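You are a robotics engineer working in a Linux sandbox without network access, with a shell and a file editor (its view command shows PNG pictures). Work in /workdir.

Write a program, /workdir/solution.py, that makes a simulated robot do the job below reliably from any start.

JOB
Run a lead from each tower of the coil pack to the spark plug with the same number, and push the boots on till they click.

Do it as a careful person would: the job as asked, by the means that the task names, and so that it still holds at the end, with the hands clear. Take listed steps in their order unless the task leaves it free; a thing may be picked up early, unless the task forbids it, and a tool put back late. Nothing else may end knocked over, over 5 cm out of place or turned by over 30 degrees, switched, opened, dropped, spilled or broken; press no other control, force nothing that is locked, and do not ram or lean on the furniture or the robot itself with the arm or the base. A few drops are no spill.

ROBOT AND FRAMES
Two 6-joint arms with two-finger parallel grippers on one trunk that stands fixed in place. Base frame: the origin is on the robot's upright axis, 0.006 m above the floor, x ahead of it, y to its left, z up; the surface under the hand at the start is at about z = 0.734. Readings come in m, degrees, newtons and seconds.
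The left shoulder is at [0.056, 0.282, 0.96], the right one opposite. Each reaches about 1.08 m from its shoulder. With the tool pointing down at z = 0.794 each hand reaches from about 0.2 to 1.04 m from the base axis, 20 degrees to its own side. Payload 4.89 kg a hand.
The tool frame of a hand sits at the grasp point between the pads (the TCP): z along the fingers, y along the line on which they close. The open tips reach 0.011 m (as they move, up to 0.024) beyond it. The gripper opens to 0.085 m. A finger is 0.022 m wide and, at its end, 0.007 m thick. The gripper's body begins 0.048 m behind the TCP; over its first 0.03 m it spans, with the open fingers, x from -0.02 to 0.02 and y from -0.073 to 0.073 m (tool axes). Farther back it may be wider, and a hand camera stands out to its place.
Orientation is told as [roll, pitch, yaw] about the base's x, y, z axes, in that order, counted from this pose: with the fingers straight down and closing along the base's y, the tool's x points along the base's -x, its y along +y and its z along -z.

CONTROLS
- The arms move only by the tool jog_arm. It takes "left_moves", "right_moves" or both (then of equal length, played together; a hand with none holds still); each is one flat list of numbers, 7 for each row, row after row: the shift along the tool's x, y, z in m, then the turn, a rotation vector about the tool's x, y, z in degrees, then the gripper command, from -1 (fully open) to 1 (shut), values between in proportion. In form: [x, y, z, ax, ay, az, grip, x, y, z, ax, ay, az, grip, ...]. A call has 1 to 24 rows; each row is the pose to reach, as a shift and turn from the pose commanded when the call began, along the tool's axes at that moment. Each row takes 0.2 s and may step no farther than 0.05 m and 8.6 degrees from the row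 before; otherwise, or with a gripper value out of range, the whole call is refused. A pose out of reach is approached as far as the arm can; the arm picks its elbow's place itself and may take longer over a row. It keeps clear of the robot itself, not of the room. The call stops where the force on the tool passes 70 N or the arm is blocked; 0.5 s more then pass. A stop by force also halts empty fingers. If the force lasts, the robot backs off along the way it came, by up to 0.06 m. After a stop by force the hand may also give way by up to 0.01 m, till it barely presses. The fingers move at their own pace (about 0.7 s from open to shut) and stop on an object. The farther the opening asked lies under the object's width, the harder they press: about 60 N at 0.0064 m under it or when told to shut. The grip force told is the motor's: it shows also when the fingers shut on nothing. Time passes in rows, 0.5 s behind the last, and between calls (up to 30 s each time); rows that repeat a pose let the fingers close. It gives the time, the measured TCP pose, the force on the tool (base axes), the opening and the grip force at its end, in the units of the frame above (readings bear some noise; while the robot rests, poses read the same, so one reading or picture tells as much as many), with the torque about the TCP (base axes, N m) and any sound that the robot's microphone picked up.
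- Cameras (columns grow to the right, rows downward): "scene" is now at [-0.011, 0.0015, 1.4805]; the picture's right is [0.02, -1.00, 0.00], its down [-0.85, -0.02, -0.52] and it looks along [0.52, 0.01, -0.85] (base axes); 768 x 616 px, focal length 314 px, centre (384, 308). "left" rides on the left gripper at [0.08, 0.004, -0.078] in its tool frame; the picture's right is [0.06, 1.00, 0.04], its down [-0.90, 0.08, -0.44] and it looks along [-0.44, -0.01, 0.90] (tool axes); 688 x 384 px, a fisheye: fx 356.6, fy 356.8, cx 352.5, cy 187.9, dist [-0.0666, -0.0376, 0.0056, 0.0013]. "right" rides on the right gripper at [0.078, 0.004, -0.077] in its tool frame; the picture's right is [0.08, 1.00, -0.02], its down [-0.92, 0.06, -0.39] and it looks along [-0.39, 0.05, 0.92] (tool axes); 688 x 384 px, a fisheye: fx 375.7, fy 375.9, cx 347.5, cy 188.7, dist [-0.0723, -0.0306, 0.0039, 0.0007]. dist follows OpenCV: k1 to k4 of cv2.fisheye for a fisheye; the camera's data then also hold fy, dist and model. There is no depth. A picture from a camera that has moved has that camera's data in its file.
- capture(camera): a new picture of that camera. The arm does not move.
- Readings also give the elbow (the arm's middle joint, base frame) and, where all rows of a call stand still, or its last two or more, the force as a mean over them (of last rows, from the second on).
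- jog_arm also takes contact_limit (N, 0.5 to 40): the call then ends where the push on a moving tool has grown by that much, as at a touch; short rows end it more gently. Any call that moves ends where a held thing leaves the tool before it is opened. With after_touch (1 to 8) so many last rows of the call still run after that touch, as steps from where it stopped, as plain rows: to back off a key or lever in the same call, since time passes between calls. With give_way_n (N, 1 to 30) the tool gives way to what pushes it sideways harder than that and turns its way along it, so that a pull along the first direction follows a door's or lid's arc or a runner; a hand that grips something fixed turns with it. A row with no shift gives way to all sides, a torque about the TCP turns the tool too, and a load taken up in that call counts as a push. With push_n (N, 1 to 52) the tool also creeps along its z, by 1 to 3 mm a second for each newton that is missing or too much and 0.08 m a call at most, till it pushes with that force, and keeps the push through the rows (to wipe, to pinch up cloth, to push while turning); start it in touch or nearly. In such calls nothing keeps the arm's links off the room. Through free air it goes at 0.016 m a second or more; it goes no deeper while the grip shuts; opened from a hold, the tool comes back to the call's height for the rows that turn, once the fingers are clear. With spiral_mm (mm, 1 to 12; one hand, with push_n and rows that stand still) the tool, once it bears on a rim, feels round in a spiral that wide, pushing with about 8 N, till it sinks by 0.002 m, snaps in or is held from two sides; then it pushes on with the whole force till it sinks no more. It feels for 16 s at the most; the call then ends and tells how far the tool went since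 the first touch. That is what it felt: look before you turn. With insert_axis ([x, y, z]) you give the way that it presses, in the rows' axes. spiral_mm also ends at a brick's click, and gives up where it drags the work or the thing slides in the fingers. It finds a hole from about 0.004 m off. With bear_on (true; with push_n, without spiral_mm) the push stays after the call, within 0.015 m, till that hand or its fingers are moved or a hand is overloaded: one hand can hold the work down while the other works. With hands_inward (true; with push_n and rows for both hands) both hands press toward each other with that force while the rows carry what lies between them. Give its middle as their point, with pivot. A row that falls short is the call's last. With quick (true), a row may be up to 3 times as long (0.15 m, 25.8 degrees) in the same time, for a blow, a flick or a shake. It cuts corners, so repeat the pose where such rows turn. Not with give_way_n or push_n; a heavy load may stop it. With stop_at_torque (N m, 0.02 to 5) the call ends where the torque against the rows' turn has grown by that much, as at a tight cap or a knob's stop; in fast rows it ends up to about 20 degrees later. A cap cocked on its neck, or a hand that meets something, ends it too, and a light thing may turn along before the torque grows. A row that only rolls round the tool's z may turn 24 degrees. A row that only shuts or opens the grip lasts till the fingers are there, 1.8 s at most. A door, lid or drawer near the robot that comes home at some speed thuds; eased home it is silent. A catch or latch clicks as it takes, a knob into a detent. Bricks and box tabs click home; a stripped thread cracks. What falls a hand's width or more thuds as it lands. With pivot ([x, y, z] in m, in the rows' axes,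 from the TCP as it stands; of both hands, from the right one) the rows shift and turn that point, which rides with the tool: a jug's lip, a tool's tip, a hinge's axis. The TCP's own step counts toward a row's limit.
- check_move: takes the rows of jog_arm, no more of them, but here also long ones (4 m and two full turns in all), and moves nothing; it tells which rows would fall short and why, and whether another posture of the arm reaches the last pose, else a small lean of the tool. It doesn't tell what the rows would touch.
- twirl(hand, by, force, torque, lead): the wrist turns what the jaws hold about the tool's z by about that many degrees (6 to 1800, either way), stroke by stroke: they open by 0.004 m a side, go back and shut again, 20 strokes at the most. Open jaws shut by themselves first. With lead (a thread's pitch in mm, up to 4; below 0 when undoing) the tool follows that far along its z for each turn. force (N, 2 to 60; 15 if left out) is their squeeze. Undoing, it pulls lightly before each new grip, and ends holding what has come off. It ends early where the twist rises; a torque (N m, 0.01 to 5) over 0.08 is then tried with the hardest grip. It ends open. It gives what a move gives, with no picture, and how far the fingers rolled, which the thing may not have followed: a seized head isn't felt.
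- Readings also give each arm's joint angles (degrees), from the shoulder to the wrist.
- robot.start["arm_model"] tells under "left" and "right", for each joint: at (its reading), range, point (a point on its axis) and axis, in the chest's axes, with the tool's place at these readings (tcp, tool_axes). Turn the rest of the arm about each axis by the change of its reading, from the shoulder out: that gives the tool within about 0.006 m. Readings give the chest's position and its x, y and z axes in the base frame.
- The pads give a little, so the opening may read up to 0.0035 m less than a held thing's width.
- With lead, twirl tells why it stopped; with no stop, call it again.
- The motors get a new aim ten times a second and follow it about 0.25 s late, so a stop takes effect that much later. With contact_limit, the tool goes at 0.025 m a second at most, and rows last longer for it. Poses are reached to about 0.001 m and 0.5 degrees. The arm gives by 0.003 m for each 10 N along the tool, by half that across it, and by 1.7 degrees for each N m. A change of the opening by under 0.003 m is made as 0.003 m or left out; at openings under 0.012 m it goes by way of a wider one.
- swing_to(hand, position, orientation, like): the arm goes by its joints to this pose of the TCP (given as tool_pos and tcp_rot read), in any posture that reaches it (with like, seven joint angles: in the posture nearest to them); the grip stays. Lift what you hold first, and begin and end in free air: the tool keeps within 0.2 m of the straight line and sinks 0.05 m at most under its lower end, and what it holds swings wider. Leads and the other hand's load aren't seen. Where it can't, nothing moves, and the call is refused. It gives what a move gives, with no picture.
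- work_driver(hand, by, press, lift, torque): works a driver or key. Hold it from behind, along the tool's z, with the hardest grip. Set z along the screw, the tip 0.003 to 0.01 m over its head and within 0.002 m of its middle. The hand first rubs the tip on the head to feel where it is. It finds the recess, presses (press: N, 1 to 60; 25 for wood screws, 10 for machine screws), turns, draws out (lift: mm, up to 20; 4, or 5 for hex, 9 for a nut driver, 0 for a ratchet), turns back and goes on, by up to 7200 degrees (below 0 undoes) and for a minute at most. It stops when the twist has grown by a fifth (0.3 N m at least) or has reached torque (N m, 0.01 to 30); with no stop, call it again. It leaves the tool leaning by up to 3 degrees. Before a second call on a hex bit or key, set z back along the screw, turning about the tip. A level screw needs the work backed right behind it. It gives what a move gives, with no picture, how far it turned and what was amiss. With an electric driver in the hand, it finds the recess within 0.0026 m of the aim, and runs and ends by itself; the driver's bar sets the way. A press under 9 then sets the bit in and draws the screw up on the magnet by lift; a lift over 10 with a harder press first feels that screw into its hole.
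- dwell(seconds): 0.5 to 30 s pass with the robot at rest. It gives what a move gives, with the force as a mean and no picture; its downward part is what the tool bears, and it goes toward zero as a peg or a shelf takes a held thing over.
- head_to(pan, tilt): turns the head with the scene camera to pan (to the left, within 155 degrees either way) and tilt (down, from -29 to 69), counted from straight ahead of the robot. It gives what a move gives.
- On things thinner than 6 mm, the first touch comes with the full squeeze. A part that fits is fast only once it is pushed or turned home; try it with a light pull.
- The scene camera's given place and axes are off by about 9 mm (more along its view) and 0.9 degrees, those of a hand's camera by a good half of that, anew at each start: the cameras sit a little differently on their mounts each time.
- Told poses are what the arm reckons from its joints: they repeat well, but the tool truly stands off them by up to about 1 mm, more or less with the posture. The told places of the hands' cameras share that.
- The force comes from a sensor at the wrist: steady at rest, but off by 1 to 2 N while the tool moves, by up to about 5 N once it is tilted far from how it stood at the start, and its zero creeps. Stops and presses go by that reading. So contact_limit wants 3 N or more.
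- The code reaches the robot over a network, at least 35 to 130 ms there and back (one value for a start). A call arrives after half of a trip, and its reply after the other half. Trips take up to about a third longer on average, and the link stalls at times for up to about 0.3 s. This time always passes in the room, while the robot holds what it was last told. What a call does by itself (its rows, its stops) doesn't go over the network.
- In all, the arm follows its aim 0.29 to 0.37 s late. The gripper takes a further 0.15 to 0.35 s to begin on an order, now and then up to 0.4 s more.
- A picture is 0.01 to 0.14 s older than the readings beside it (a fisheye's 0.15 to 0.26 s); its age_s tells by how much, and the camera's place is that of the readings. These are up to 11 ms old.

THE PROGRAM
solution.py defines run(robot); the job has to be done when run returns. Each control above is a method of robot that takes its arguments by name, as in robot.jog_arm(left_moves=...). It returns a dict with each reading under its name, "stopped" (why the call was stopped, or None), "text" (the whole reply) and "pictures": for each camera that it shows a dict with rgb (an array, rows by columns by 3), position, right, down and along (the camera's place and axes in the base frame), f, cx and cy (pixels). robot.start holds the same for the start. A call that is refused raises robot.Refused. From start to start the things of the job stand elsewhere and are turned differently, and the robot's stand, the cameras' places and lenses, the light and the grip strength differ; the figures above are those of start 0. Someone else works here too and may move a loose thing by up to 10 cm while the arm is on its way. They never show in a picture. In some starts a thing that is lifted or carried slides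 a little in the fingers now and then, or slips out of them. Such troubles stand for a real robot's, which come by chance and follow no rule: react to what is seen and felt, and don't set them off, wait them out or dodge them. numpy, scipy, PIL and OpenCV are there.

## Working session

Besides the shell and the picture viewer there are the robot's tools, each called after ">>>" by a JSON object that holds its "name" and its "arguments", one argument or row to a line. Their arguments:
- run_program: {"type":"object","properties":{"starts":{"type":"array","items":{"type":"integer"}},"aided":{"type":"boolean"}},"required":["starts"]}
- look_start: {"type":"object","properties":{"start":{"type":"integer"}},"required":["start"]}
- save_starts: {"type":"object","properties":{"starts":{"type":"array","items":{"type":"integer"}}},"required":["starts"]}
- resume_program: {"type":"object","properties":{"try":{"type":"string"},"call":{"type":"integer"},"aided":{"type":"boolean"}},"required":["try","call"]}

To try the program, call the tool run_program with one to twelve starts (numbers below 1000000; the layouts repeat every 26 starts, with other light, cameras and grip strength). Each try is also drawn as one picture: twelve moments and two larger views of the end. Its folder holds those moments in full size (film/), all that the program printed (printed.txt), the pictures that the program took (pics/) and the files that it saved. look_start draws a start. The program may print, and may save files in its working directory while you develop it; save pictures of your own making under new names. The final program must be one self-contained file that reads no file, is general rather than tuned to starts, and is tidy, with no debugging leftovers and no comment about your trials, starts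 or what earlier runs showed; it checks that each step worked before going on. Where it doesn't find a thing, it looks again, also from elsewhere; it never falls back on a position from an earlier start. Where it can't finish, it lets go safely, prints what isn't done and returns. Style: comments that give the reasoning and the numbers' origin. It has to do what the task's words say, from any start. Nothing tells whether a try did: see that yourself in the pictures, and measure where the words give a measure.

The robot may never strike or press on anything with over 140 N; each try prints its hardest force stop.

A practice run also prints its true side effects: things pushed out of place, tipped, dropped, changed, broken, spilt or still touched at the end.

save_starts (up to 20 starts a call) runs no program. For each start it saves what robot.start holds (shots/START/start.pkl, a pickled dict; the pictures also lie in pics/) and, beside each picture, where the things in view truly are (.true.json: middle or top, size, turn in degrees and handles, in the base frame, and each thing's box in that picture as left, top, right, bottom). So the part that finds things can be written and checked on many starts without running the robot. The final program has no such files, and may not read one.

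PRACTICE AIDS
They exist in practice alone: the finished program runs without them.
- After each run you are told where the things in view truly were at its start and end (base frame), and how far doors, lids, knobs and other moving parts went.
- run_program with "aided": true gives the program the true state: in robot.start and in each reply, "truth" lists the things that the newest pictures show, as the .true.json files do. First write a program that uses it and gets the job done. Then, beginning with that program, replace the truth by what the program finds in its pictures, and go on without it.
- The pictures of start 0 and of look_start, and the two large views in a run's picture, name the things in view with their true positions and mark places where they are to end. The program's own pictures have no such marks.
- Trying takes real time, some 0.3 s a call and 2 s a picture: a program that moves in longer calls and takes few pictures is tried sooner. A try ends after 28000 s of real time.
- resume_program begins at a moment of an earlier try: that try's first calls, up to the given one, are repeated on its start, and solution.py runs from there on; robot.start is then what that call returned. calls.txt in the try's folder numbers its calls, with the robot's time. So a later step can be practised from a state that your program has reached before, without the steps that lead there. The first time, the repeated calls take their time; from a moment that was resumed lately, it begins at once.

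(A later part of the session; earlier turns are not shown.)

View /workdir/view/a.jpg

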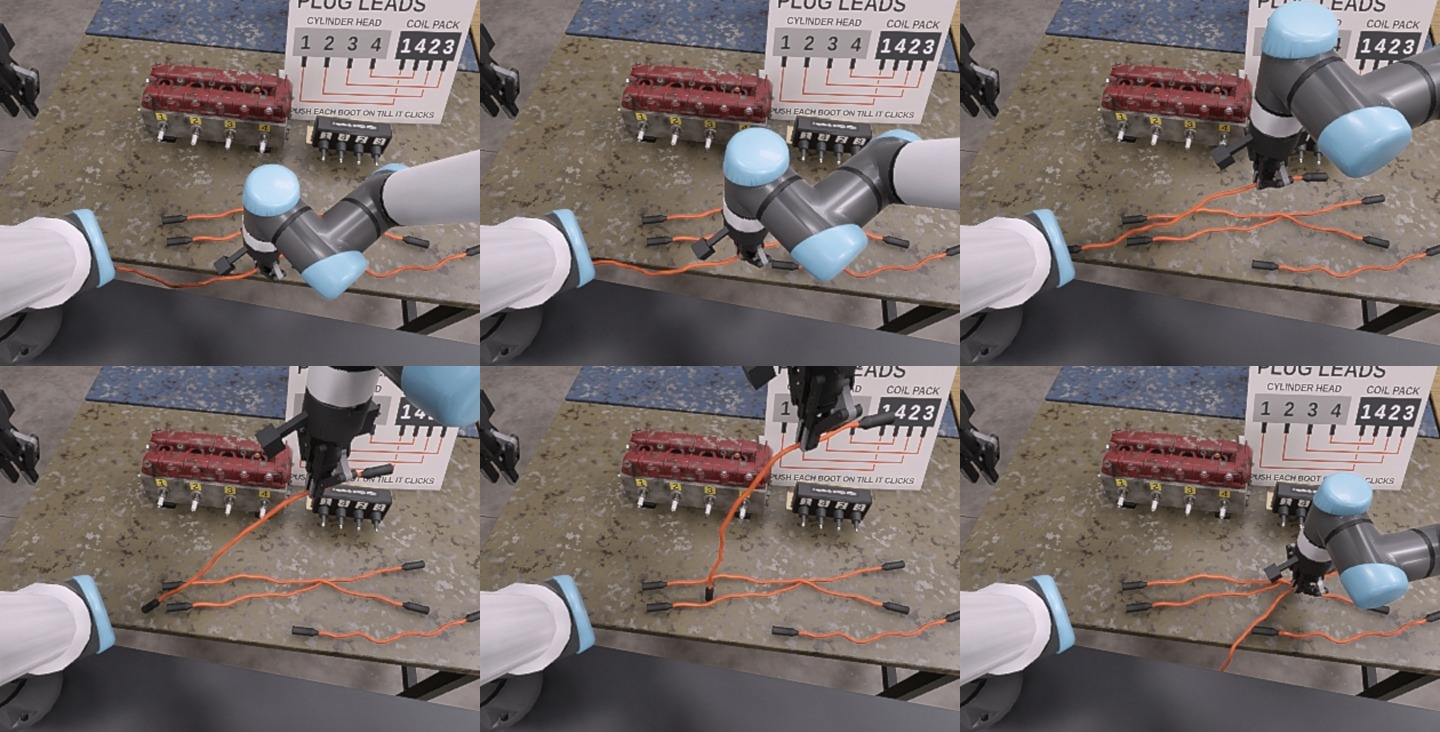

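```bash
cd /workdir && ls && ls dev parts runs && wc -l parts/*.py dev/tail.py && cat parts/10_head.py parts/20_rig.py
```

```text
cache
dev
parts
pics
runs
shots
solution.py
start0
view
dev:
base.py
brief.sh
build.sh
cal0.py
e1.py
e2.py
e3.py
e4.py
e5.py
e6.py
geo.py
geo2.py
lib.py
mont.py
montage.py
resume.py
rough.py
rough2.py
t1.py
t10.py
t11.py
t12.py
t13.py
t14.py
t2.py
t3.py
t4.py
t5.py
t6.py
t7.py
t8.py
t9.py
tail.py
x.py

parts:
10_head.py
20_rig.py
30_engine.py
35_labels.py
40_boots.py
45_leads.py
50_plan.py
60_work.py

runs:
003_start0
004_start0
005_start0
008_start0
008_start12
008_start25
009_start0
010_start0
011_start0
011_start1
011_start10
011_start12
011_start2
011_start3
011_start4
011_start5
011_start6
011_start7
011_start8
011_start9
012_start11
012_start13
012_start14
012_start15
012_start16
012_start17
012_start18
012_start19
012_start20
012_start21
012_start22
012_start23
013_start24
014_start1
014_start11
014_start2
014_start7
015_start0
015_start1
015_start10
015_start12
015_start19
015_start2
015_start3
015_start4
015_start5
015_start6
015_start8
015_start9
016_start9
017_start9
  177 parts/10_head.py
  176 parts/20_rig.py
  142 parts/30_engine.py
   81 parts/35_labels.py
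  239 parts/40_boots.py
  129 parts/45_leads.py
  253 parts/50_plan.py
  431 parts/60_work.py
   58 dev/tail.py
 1686 total
"""Fit the four plug leads between the coil pack and the spark plugs.

Outline
  1. The head camera finds the engine roughly. That fixes the "bench frame", in which all else is
     reckoned: origin on the bench under the middle of the cylinder head's front face, x into that
     face (the way a boot is pushed), y to the left, z up. Lengths are in m, angles in degrees.
  2. Both hand cameras are calibrated on the bench's stains. They then measure and read the number
     labels, which give the places of the plugs and towers (both called "posts" below).
  3. Round by round the hand cameras survey the leads. A boot that the fingers can't get at is
     first moved to a free place. Then each hand takes one boot of a lead, a light pull proves that
     they belong together, and both boots are pushed on till they click and tried with a light pull.
"""
import copy
import functools
import itertools

import cv2
import numpy as np
from scipy import ndimage, sparse
from scipy.optimize import least_squares, linear_sum_assignment
from scipy.sparse.csgraph import dijkstra
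from scipy.spatial import cKDTree
from scipy.spatial.transform import Rotation

HANDS = ("left", "right")           # the left hand serves the plugs, the right hand the towers
SIDE = {"left": 1, "right": -1}
POST_NAME = {"left": "plug", "right": "tower"}
X, Y, Z = np.eye(3)

# Sizes of the parts, measured in calibrated close-up pictures. Places are always found anew.
ROW_MIDDLE = {"left": 0.0, "right": -0.32}      # y of the middle of each row of posts
MIDDLE = -0.16                                  # and of the two rows together
ROW_PITCH = {"left": 0.08, "right": 0.04}
LABEL_SIZE = {"left": (0.024, 0.024), "right": (0.023, 0.021)}
LABEL_OVER_POST = {"left": 0.031, "right": 0.0275}
POST_HEIGHT = 0.060
POST_TIP = 0.049                    # a post's tip stands this far out of the labelled face
POST_SEAT = 0.0205                  # and the mouth of a seated boot this far
CABLE_LENGTHS = (0.329, 0.487)      # one lead is short, three are long
CABLE_RADIUS = 0.0035
BOOT_RADIUS = 0.009
BOOT_HALF = 0.025                   # half a boot's length

# The gripper, from the robot's description.
FULL_OPEN = 0.085
FINGER_HALF_WIDTH = 0.011
FINGER_THICKNESS = 0.007
TOOL_DOWN = np.diag([-1.0, 1.0, -1.0])


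class GiveUp(Exception):
    """The job can't be carried on."""


# ---------------------------------------------------------------------------------------------
# Geometry and cameras
# ---------------------------------------------------------------------------------------------

def norm(v):
    return np.linalg.norm(v, axis=-1)


def unit(v):
    return np.asarray(v, float) / (norm(v)[..., None] + 1e-12)


def turn(roll=0.0, pitch=0.0, yaw=0.0):
    return Rotation.from_euler("xyz", [roll, pitch, yaw], degrees=True).as_matrix()


def tool_axes(roll=0.0, pitch=0.0, yaw=0.0):
    """The tool's axes as columns. At yaw 0 its -x points ahead and its camera is behind it."""
    return turn(roll, pitch, yaw) @ TOOL_DOWN


def heading(v):
    return np.degrees(np.arctan2(v[1], v[0]))


def wrap(angle):
    return (angle + 180.0) % 360.0 - 180.0


def level_grid(xs, ys, z):
    gx, gy = np.meshgrid(xs, ys, indexing="ij")
    return np.stack([gx, gy, np.full_like(gx, z)], -1)


def peak(score):
    """Height and place (row, column, between pixels) of a map's maximum; 0 if that is on its rim."""
    r, c = np.unravel_index(score.argmax(), score.shape)
    if not (0 < r < score.shape[0] - 1 and 0 < c < score.shape[1] - 1):
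        return 0.0, np.array([r, c], float)
    shift = [0.5 * (a - b) / min(a - 2 * m + b, -1e-9)
             for a, m, b in (score[r - 1:r + 2, c], score[r, c - 1:c + 2])]
    return score[r, c], np.array([r, c]) + shift


class Camera:
    """A picture with its lens and its pose (axes: right, down, along, as columns)."""

    def __init__(self, name, data):
        self.name = name
        self.rgb = np.asarray(data["rgb"])
        self.pos = np.array(data["position"], float)
        u, _, vt = np.linalg.svd(np.array([data["right"], data["down"], data["along"]], float).T)
        self.axes = u @ vt
        self.focal = np.array([data["f"], data.get("fy", data["f"])])
        self.centre = np.array([data["cx"], data["cy"]])
        self.dist = np.array(data["dist"], float) if data.get("model") == "fisheye" else None

    def remounted(self, error):
        """The same picture from a camera shifted and turned (radians) along its own axes."""
        other = copy.copy(self)
        other.pos = self.pos + self.axes @ error[:3]
        other.axes = self.axes @ Rotation.from_rotvec(error[3:]).as_matrix()
        return other

    def in_frame(self, origin, axes):
        other = copy.copy(self)
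        other.pos = (self.pos - origin) @ axes
        other.axes = axes.T @ self.axes
        return other

    def _stretch(self, angle):
        k, a2 = self.dist, angle * angle
        return 1 + a2 * (k[0] + a2 * (k[1] + a2 * (k[2] + a2 * k[3])))

    def project(self, points):
        q = (np.asarray(points, float) - self.pos) @ self.axes
        if self.dist is None:
            return q[..., :2] / np.maximum(q[..., 2:], 1e-3) * self.focal + self.centre
        radius = norm(q[..., :2]) + 1e-12
        angle = np.arctan2(radius, q[..., 2])
        # Past the picture's rim (1.15 rad) the lens polynomial would fold back, so it is held.
        scale = angle * self._stretch(np.minimum(angle, 1.15)) / radius
        return q[..., :2] * scale[..., None] * self.focal + self.centre

    def sample(self, image, points):
        """The values of an image of this camera's size where the given points appear."""
        return read_pixels(image, self.project(points))


def read_pixels(image, pixels):
    """Interpolated values at an array of pixels (column, row); zero outside the image."""
    flat = pixels.reshape(-1, pixels.shape[-2], 2).astype(np.float32)
    values = cv2.remap(image, flat, None, cv2.INTER_LINEAR)
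    return values.reshape(pixels.shape[:-1] + image.shape[2:])


def finger_reach(opening):
    """How far the tips stand beyond the TCP: they swing on 57 mm links from 0.011 to 0.024."""
    return np.sqrt(0.057 ** 2 - (opening / 2 - 0.006) ** 2) - 0.033


def gripper_boxes(opening):
    """The gripper as boxes (low corner, high corner) in tool axes: pads, links and body."""
    tip, gap = finger_reach(opening), opening / 2
    knuckle = 0.063 + 0.12 * opening
    middle = (gap + 0.033 + knuckle) / 2
    half = [(FINGER_HALF_WIDTH, gap, gap + FINGER_THICKNESS, tip - 0.038, tip),
            (0.008, gap, gap + 0.014, tip - 0.038, tip - 0.012),
            (0.020, min(gap, 0.03), gap + 0.033, tip - 0.055, tip - 0.038),
            (0.020, 0.005, middle, tip - 0.070, tip - 0.055),
            (0.020, 0.0, knuckle, -0.090, tip - 0.070)]
    boxes = [((-0.053, -0.040, -0.200), (0.040, 0.040, -0.078))]
    for x, y0, y1, z0, z1 in half:
        boxes += [((-x, y0, z0), (x, y1, z1)), ((-x, -y1, z0), (x, -y0, z1))]
    return np.array(boxes)


def box_points(low, high, step):
    """Points spread through a box, its corners included."""
    ticks = [np.linspace(a, b, int(np.ceil((b - a) / step)) + 1) for a, b in zip(low, high)]
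    return np.stack(np.meshgrid(*ticks), -1).reshape(-1, 3)


# ---------------------------------------------------------------------------------------------
# The robot, seen from the bench frame
# ---------------------------------------------------------------------------------------------

class Rig:
    MAX_ROWS = 24

    def __init__(self, robot):
        self.robot = robot
        self.reply = robot.start
        self.origin, self.axes = np.zeros(3), np.eye(3)     # the bench frame in the base frame
        self.opening = {hand: FULL_OPEN for hand in HANDS}  # as commanded
        self.aim = {}                                       # where each TCP is told to be
        self.clicks = 0                                     # how many have been heard so far
        self.mount_error = {name: np.zeros(6) for name in HANDS + ("scene",)}
        self.told_mount = {
            hand: Camera(hand, robot.start["pictures"][hand]).in_frame(*self.pose(hand))
            for hand in HANDS}

    def shift_frame(self, origin, yaw):
        """Move the working frame to a place and heading given in the present one."""
        self.origin = self.origin + self.axes @ origin
        self.axes = self.axes @ turn(yaw=yaw)

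    def pose(self, hand):
        position = (np.array(self.reply[hand + "_tool_pos"]) - self.origin) @ self.axes
        return position, self.axes.T @ tool_axes(*self.reply[hand + "_tcp_rot"])

    def force(self, hand):
        return np.array(self.reply[hand + "_ft_force"]) @ self.axes

    def width(self, hand):
        return self.reply[hand + "_grip_width"]

    def mount(self, hand):
        """The hand's camera in tool axes."""
        return self.told_mount[hand].remounted(self.mount_error[hand])

    def raw_picture(self, name):
        return Camera(name, self.robot.capture(camera=name)["pictures"][name])

    def corrected(self, raw):
        return raw.remounted(self.mount_error[raw.name]).in_frame(self.origin, self.axes)

    def picture(self, name):
        return self.corrected(self.raw_picture(name))

    def rest(self, seconds=0.5):
        self.reply = self.robot.dwell(seconds=seconds)

    def _as_moves(self, rows):
        return {hand + "_moves": [float(value) for row in hand_rows
                                  for value in (*row, 1 - 2 * self.opening[hand] / FULL_OPEN)]
                for hand, hand_rows in rows.items()}

    def jog(self, rows, **options):
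        """Play rows of (shift, turn) for each hand named; True if nothing stopped them."""
        self.reply = self.robot.jog_arm(**self._as_moves(rows), **options)
        self.clicks += any(line.startswith("heard") and ("snap" in line or "click" in line)
                           for line in self.reply["text"].splitlines())
        return not self.reply["stopped"]

    def _way_to(self, hand, goal):
        position, axes = self.pose(hand)
        twist = Rotation.from_matrix(axes.T @ goal[1]).as_rotvec(degrees=True)
        return np.r_[(goal[0] - position) @ axes, twist]

    def _part_way(self, hand, goal, share):
        position, axes = self.pose(hand)
        way = share * self._way_to(hand, goal)
        return position + axes @ way[:3], axes @ Rotation.from_rotvec(way[3:], True).as_matrix()

    def move(self, goals, step=0.04, settle=0, **options):
        """Move the hands together in straight lines to {hand: (position, axes)}.

        `step` is the longest row; turns are slowed in proportion, down to 3 degrees a row.
        `settle` rows at rest follow. True if the hands got there and nothing stopped them.
        """
        self.aim = {hand: aim for hand, aim in self.aim.items() if hand not in goals}
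        step_turn = np.clip(step * 300, 3.0, 8.0)
        left_over = np.inf
        while True:
            ways = {hand: self._way_to(hand, goal) for hand, goal in goals.items()}
            if left_over <= self.MAX_ROWS:
                return all(norm(way[:3]) < 0.008 and norm(way[3:]) < 4 for way in ways.values())
            count = max(1, *(int(np.ceil(max(norm(way[:3]) / step, norm(way[3:]) / step_turn)))
                             for way in ways.values()))
            if count >= left_over:
                return False        # no nearer than before the last call: out of reach
            shares = np.minimum(np.arange(1, count + settle + 1) / count, 1)[:self.MAX_ROWS]
            if not self.jog({hand: np.outer(shares, way) for hand, way in ways.items()}, **options):
                return False
            left_over = count

    def travel(self, goals, **options):
        """Like move, but round the zone under each shoulder that the hand can't enter."""
        for _ in range(3):
            margin, share = min((self.reach_margin(hand, *self._part_way(hand, goal, share)), share)
                                for hand, goal in goals.items() for share in (0.25, 0.5, 0.75))
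            if margin > 0:
                break
            if not self.move({hand: self.within_reach(hand, *self._part_way(hand, goal, share), 0.02)
                              for hand, goal in goals.items()}, **options):
                return False
        return self.move(goals, **options)

    def nudge(self, hand, shift, rows=1):
        """Shift the hand's aim. Against something fixed, that changes the force, not the place."""
        self.aim[hand] = self.aim.get(hand, self.pose(hand)[0]) + shift
        way = np.r_[shift @ self.pose(hand)[1], 0, 0, 0]
        return self.jog({hand: np.outer(np.arange(1, rows + 1) / rows, way)})

    def relax(self, hand):
        """After nudges, bring the aim back to where the hand is, which takes the force off."""
        self.nudge(hand, self.pose(hand)[0] - self.aim[hand], rows=3)

    def set_opening(self, openings):
        self.opening.update(openings)
        self.jog({hand: np.zeros((2, 6)) for hand in openings})

    def shoulder(self, hand):
        """Where the arm's first two joint axes meet."""
        start = self.robot.start
        in_base = np.add(start["chest position"], start["arm_model"][hand]["point"][0])
        return (in_base - self.origin) @ self.axes

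    def reach_margin(self, hand, position, axes):
        """How far tool places (one or many, same axes) lie inside the arm's working range.

        Link lengths are those of the arm model; the inner limits were probed with check_move.
        """
        wrist = position - 0.242 * axes[:, 2] - self.shoulder(hand)
        radius = np.maximum(norm(wrist[..., :2]), 0.135)
        azimuth = np.arctan2(wrist[..., 1], wrist[..., 0]) + SIDE[hand] * np.arcsin(0.134 / radius)
        lean = np.arctan2(np.cos(azimuth) * axes[0, 2] + np.sin(azimuth) * axes[1, 2], -axes[2, 2])
        out = np.sqrt(radius ** 2 - 0.134 ** 2) - 0.1 * np.cos(lean)
        span = np.hypot(out, wrist[..., 2] - 0.1 * np.sin(lean))
        ahead = (self.origin + position @ self.axes.T)[..., 0]
        off_base_plate = np.maximum(ahead - 0.245, position[..., 2] - 0.11)
        # The last joint turns 175 degrees either way; a degree to spare counts as 2 mm.
        roll = 0.002 * (172 - np.abs(heading(-axes[:, 0]) - np.degrees(azimuth)))
        return np.min([0.812 - span, span - 0.16, out - 0.09, off_base_plate, roll], axis=0)

    def within_reach(self, hand, position, axes, margin=0.01):
        """The pose itself if it is in reach, else the nearest toward or away from the shoulder."""
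        outward = unit((position - self.shoulder(hand)) * (1, 1, 0))
        choices = position + np.outer(sorted(np.arange(-30, 31) / 100, key=abs), outward)
        return choices[np.argmax(self.reach_margin(hand, choices, axes) > margin)], axes

    def viewing_pose(self, hand, eye, tilt, yaw):
        """The tool pose that puts the camera at or near `eye`, looking `tilt` up from plumb."""
        mount = self.mount(hand)
        own_tilt = np.degrees(np.arctan2(-mount.axes[0, 2], mount.axes[2, 2]))
        axes = tool_axes(pitch=own_tilt - tilt, yaw=yaw)
        return self.within_reach(hand, np.asarray(eye) - axes @ mount.pos, axes)

    def look(self, views):
        """Raw pictures from {hand: (eye, tilt, yaw)}."""
        # Pictures are up to 0.26 s old, so two rows at rest come before them.
        goals = {hand: self.viewing_pose(hand, *view) for hand, view in views.items()}
        if not self.travel(goals, settle=2):
            self.rest()
        return [self.raw_picture(hand) for hand in views]

    def clear_view(self, hand, opening):
        """1 where the hand's camera sees past its own fingers and inside its picture circle."""
        mount = self.mount(hand)
        rows, columns = np.indices(mount.rgb.shape[:2])
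        radius = norm((np.stack([columns, rows], -1) - mount.centre) / mount.focal)
        mask = (radius < 0.88).astype(np.uint8)
        for low, high in gripper_boxes(opening)[1:]:
            pixels = mount.project(box_points(low - 0.002, high + 0.002, 0.01))
            cv2.fillConvexPoly(mask, cv2.convexHull(pixels.astype(np.int32)), 0)
        return mask.astype(np.float32)
```

```bash
cd /workdir && cat parts/50_plan.py
```

```text
# ---------------------------------------------------------------------------------------------
# Planning: where to take hold, and what to move where
# ---------------------------------------------------------------------------------------------

class Grip:
    """A hand's pose for taking a boot or, with boot=None, the cable at `point`.

    The tool's -x points along `yaw`, and the tool leans sideways by `lean`.
    """

    def __init__(self, hand, point, yaw, lean=0.0, boot=None):
        self.hand, self.point, self.yaw, self.lean, self.boot = hand, point, yaw, lean, boot
        self.opening = 0.028 if boot else 0.020
        self.axes = tool_axes(roll=lean, yaw=yaw)
        # The tips go 6.5 mm past the thing's middle, or as far as the bench lets them.
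        corner = (self.opening / 2 + FINGER_THICKNESS) * abs(self.axes[2, 1])
        past = min(0.0065, point[2] - corner - 0.0005)
        self.position = point + self.axes[:, 2] * (past - finger_reach(self.opening))

    def pose(self, lift=0.0):
        return self.position - lift * self.axes[:, 2], self.axes


class Zone:
    """The patch of bench between some points and the engine, rounded out to a convex shape."""
    OUTWARD = np.transpose([turn(yaw=yaw)[:, 0] for yaw in range(90, 271, 10)])

    def __init__(self, points):
        self.bounds = (np.vstack(points) @ self.OUTWARD).max(0)

    def clearance(self, points):
        """How far points lie outside; below 0 inside."""
        return (points @ self.OUTWARD - self.bounds).max(-1)


class Scene:
    """What one survey showed."""
    LOOP_HEIGHT = 0.025     # cable above this height hangs in the air

    def __init__(self, rig, posts, edges, bench, fitted, loose, visits):
        self.rig, self.edges, self.fitted, self.loose = rig, edges, fitted, loose
        self.visits = np.reshape(visits, (-1, 3))
        cable = bench.cable_points()
        traced = np.vstack([lead.line for lead in fitted + loose] + [X])
        self.stray = cable[cKDTree(traced[:, :2]).query(cable[:, :2])[0] > 0.009]
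        # The posts and the fitted leads overhang part of the bench. When all are fitted, each
        # bows out like half an ellipse, up to 0.12 m beyond its boots.
        self.tips = [post - POST_TIP * X for post in posts.values()]
        overhead = self.tips + [lead.line for lead in fitted]
        angles = np.linspace(0, np.pi, 40)[:, None]
        bows = [(plug + tower) / 2 + (plug - tower) / 2 * np.cos(angles)
                - (POST_SEAT + 2 * BOOT_HALF + 0.12 * np.sin(angles)) * X
                for plug, tower in ([posts[hand, number] for hand in HANDS] for number in DIGITS)]
        self.covered, self.needed = Zone(overhead), Zone(overhead + bows)

    # ----- how the leads lie -----

    def obstacles(self, lead):
        """All cable but this lead's, as points on its middle line; a boot counts as three strands."""
        strands = level_grid(np.linspace(-0.018, 0.023, 10), (-0.0055, 0, 0.0055), 0.0055)
        others = [other for other in self.fitted + self.loose if other is not lead]
        return np.vstack([self.stray, X] + [other.course for other in others]
                         + [boot.place(strands.reshape(-1, 3))
                            for other in others for boot in other.boots.values() if boot])

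    def burden(self, lead):
        """How many loose leads would be lifted along with this one."""
        return sum(lead.lies_under(other) for other in self.loose if other is not lead)

    def trapped(self, lead):
        return any(lead.lies_under(other) for other in self.fitted)

    def in_the_way(self, lead):
        """Whether fitting another lead first could shut this one in."""
        if any(self.grip_on(lead, hand) is None for hand in HANDS):
            return self.needed.clearance(lead.line).min() < 0.03
        return self.needed.clearance(lead.ends).min() < 0.03

    def way_out(self, lead, grips):
        """How far these grips must draw the lead toward the robot till nothing hangs over it."""
        zone = self.covered if self.trapped(lead) else Zone(self.tips)
        way = 0.0
        while zone.clearance(lead.line - way * X).min() < 0.01 and all(
                self.rig.reach_margin(hand, grip.position - way * X, grip.axes) > 0.015
                for hand, grip in grips.items()):
            way += 0.01
        return way

    # ----- taking hold -----

    def visits_near(self, point):
        return np.sum(norm(self.visits - point) < 0.02)

    def reachable(self, hand, position, axes, opening):
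        """Whether the arm gets there with gripper and camera 4 mm clear of the engine."""
        if self.rig.reach_margin(hand, np.array([position, position + 0.1 * Z]), axes).min() < 0.004:
            return False
        lens = self.rig.mount(hand).pos
        boxes = [*gripper_boxes(opening), (lens - (0.02, 0.02, 0.03), lens + (0.025, 0.02, 0.01))]
        points = position + np.vstack([box_points(*box, 0.012) for box in boxes]) @ axes.T
        points = points[points[:, 0] > -POST_TIP - 0.004, None]
        low, high = engine_boxes().swapaxes(0, 1)
        return not np.all((points > low - 0.004) & (points < high + 0.004), axis=-1).any()

    def crowded(self, grip, obstacles):
        """Whether a finger would land on other cable, or a hanging cable be lifted along."""
        along, across, _ = np.abs((obstacles - grip.point) @ turn(yaw=grip.yaw)).T
        under = (along < FINGER_HALF_WIDTH + CABLE_RADIUS + 0.002) \
            & (across < grip.opening / 2 + FINGER_THICKNESS + CABLE_RADIUS + 0.002) \
            & (obstacles[:, 2] > grip.point[2] - 0.012)
        over = (along < 0.03) & (across < 0.035) \
            & (obstacles[:, 2] > max(self.LOOP_HEIGHT, grip.point[2]))
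        return np.sum(under | over) > 1

    def grip_on(self, lead, hand):
        """The grip by which the hand can fit its end of the lead, other leads apart; or None."""
        boot = lead.boots[hand]
        if boot is None or abs(boot.axis[2]) > 0.25 or self.visits_near(boot.centre) >= 2 \
                or abs(heading(boot.axis) - 90 * SIDE[hand]) > 100 \
                or self.covered.clearance(boot.centre) < 0 and self.trapped(lead):
            return None
        grip = Grip(hand, boot.centre, heading(boot.axis), boot=boot)
        return grip if self.reachable(hand, *grip.pose(), grip.opening) else None

    def free_grips(self, lead):
        """{hand: grip} for those ends of the lead that can be taken as things lie."""
        grips = {hand: self.grip_on(lead, hand) for hand in HANDS}
        return {hand: grip for hand, grip in grips.items()
                if grip and not self.crowded(grip, self.obstacles(lead))}

    def handle_for(self, lead, end):
        """(cost, grip): the best hold by which to drag one end of a lead, as near it as can be."""
        course = lead.course[::SIDE[end]]
        spots = [(0.04 + 0.005 * k, course[k], heading(course[k - 3] - course[k + 3]), None)
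                 for k in range(4, len(course) - 4, 2)]
        spots += [(0.0 if hand == end else lead.length, boot.centre, heading(boot.axis), boot)
                  for hand, boot in lead.boots.items() if boot]
        obstacles, trapped, options = self.obstacles(lead), self.trapped(lead), []
        for distance, point, yaw, boot in spots:
            cost = distance + 0.15 * self.visits_near(point) \
                + 0.5 * self.crowded(Grip(end, point, yaw, boot=boot), obstacles) \
                + 0.5 * (trapped and self.covered.clearance(point) < 0.02)
            # At a greater lean the lower finger meets the bench before the pads have a hold.
            leans = (0, 8, -8, 16, -16) if boot else (0, 5, -5)
            for hand, way, lean in itertools.product(HANDS, (yaw, wrap(yaw + 180)), leans):
                strain = 0.002 * abs(lean) + 0.01 * (way * SIDE[hand] < 0) \
                    - 0.05 * SIDE[hand] * (point[1] - MIDDLE)
                options.append((cost + strain, Grip(hand, point, way, lean, boot)))
        for cost, grip in sorted(options, key=lambda option: option[0]):
            if all(self.reachable(grip.hand, *grip.pose(lift), grip.opening) for lift in (0, 0.03)):
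                return cost, grip
        return np.inf, None

    # ----- finding room -----

    def drawback(self, lead, places, swing, zone):
        """By how much (m) each of many places of a lead falls short of leaving it free to take.

        A place is given by the two boots' centres, followed by points along the cable.
        """
        front, right = self.edges
        x, y, _ = places.T
        others = [other for other in self.loose if other is not lead]
        cables, boots, waiting = (cKDTree(np.vstack(points + [X])[:, :2]) for points in (
            [self.obstacles(lead)], [other.ends for other in others],
            [other.line for other in others if other in self.waiting]))
        gaps = cables.query(places[..., :2], distance_upper_bound=0.04)[0]
        shortfalls = [4 * (front + 0.02 - x.min(0)), 4 * (right + 0.04 - y.min(0)),
                      y.max(0) - 0.38, x.max(0) + 0.06,
                      -0.3 * np.minimum(zone.clearance(places), 0).mean(1),
                      3 * np.maximum(0.02 - gaps, 0).mean(1),
                      0.04 - boots.query(places[..., :2])[0].min(1),
                      4 * (0.025 - waiting.query(places[..., :2])[0].min(1))]
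        for k, (hand, boot) in enumerate(lead.boots.items()):
            axes = tool_axes(yaw=(heading(boot.axis) if boot else 90 * SIDE[hand]) + swing)
            reach = self.rig.reach_margin(hand, places[:, k] * (1, 1, 0) + 0.026 * Z, axes)
            # Lying across, the gripper's body needs 0.07 m of room in front of the posts.
            by_posts = np.min([x[k] + 0.122, 0.22 - y[k], y[k] + 0.45], axis=0)
            shortfalls += [by_posts, 2 * (0.025 - reach), 0.05 - zone.clearance(places[:, k]),
                           0.04 - gaps[:, k]]
        return np.maximum(shortfalls, 0).sum(0)

    def waiting(self):
        return [lead for lead in self.loose if self.in_the_way(lead)]

    def room_for(self, lead, grips, zone):
        """The best place outside a zone for a lead held by these grips.

        Returns what it gains against the present place, what it leaves to be wished, and the
        hands' poses there.
        """
        pivot = np.mean([grip.point for grip in grips.values()], axis=0) * (1, 1, 0)
        arms = (np.vstack([lead.ends, lead.line[::5]]) - pivot) * (1, 1, 0)
        shifts = level_grid(np.arange(-20, 15) / 100, np.arange(-22, 23, 2) / 100, 0.0).reshape(-1, 3)
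        shifts = shifts[norm(shifts) > 0.015]
        # Dragged by one hand, the stiff lead follows, but friction bends it back like a
        # cantilever: by about 13 mm at 0.17 m from the fingers.
        lag = 2.7 * norm(arms) ** 3 * (len(grips) == 1)
        options = []
        for swing in range(-30, 31, 5):
            turned = arms @ turn(yaw=swing).T
            rigid = pivot + shifts[:, None] + turned
            sideways = unit(np.cross(Z, turned))
            moved = ((rigid - pivot - arms) * sideways).sum(-1)
            places = rigid - np.clip(moved, -lag, lag)[..., None] * sideways
            cost = self.drawback(lead, places, swing, zone) + 0.05 * norm(shifts) + 0.0002 * abs(swing)
            cost += np.maximum(self.edges[0] - rigid[..., 0].min(1), 0)
            if self.fitted and len(grips) == 1:
                cost += np.maximum(0.04 - self.covered.clearance(pivot + shifts), 0)
            options += [(value, swing, *shift) for value, shift in zip(cost, shifts)]
        present = self.drawback(lead, (pivot + arms)[None], 0, zone)[0]
        for cost, swing, *shift in sorted(options)[:500]:
            poses = {hand: (pivot + shift + turn(yaw=swing) @ (grip.position - pivot)
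                            + (BOOT_RADIUS + 0.003 - grip.point[2]) * Z, turn(yaw=swing) @ grip.axes)
                     for hand, grip in grips.items()}
            if all(abs(grip.yaw + swing) < 175 and self.reachable(hand, *poses[hand], grip.opening)
                   for hand, grip in grips.items()):
                return present - cost, cost, poses
        return -np.inf, np.inf, None

    def next_step(self, impatient):
        """(lead, grips, poses): move the lead to these poses, or fit it if there are none.

        A fitted lead hangs low over the bench and would shut in the boots under it. So a lead is
        fitted only when no other is in the way. Till then leads are carried off by both boots, and
        one whose boots can't both be taken is first dragged to where they can.
        """
        grips = {lead: self.free_grips(lead) for lead in self.loose}
        ready = sorted((lead for lead in self.loose if len(grips[lead]) == 2),
                       key=lambda lead: (self.burden(lead), self.needed.clearance(lead.line).mean()))
        log("ready", [(self.loose.index(l), self.burden(l)) for l in ready], "waiting", [self.loose.index(l) for l in self.waiting])
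        for lead in ready:
            if impatient or not self.burden(lead) and set(self.waiting) <= {lead}:
                return lead, grips[lead], None
        moves = []
        for lead in ready:
            gain, cost, poses = self.room_for(lead, grips[lead], self.needed)
            if gain > 0.01:
                moves.append((cost - 0.2 * gain + 0.3 * self.burden(lead), lead, grips[lead], poses))
        for lead, end in itertools.product(self.loose, HANDS):
            strain, grip = (0, None) if end in grips[lead] else self.handle_for(lead, end)
            if grip:
                _, cost, poses = self.room_for(lead, {grip.hand: grip}, self.covered)
                if poses:
                    moves.append((cost + 0.03 + 0.2 * strain + 0.03 * self.burden(lead),
                                  lead, {grip.hand: grip}, poses))
        log("moves", [(round(m[0], 3), self.loose.index(m[1]), len(m[2])) for m in moves])
        if moves:
            return min(moves, key=lambda move: move[0])[1:]
        return (ready[0], grips[ready[0]], None) if ready else None
```

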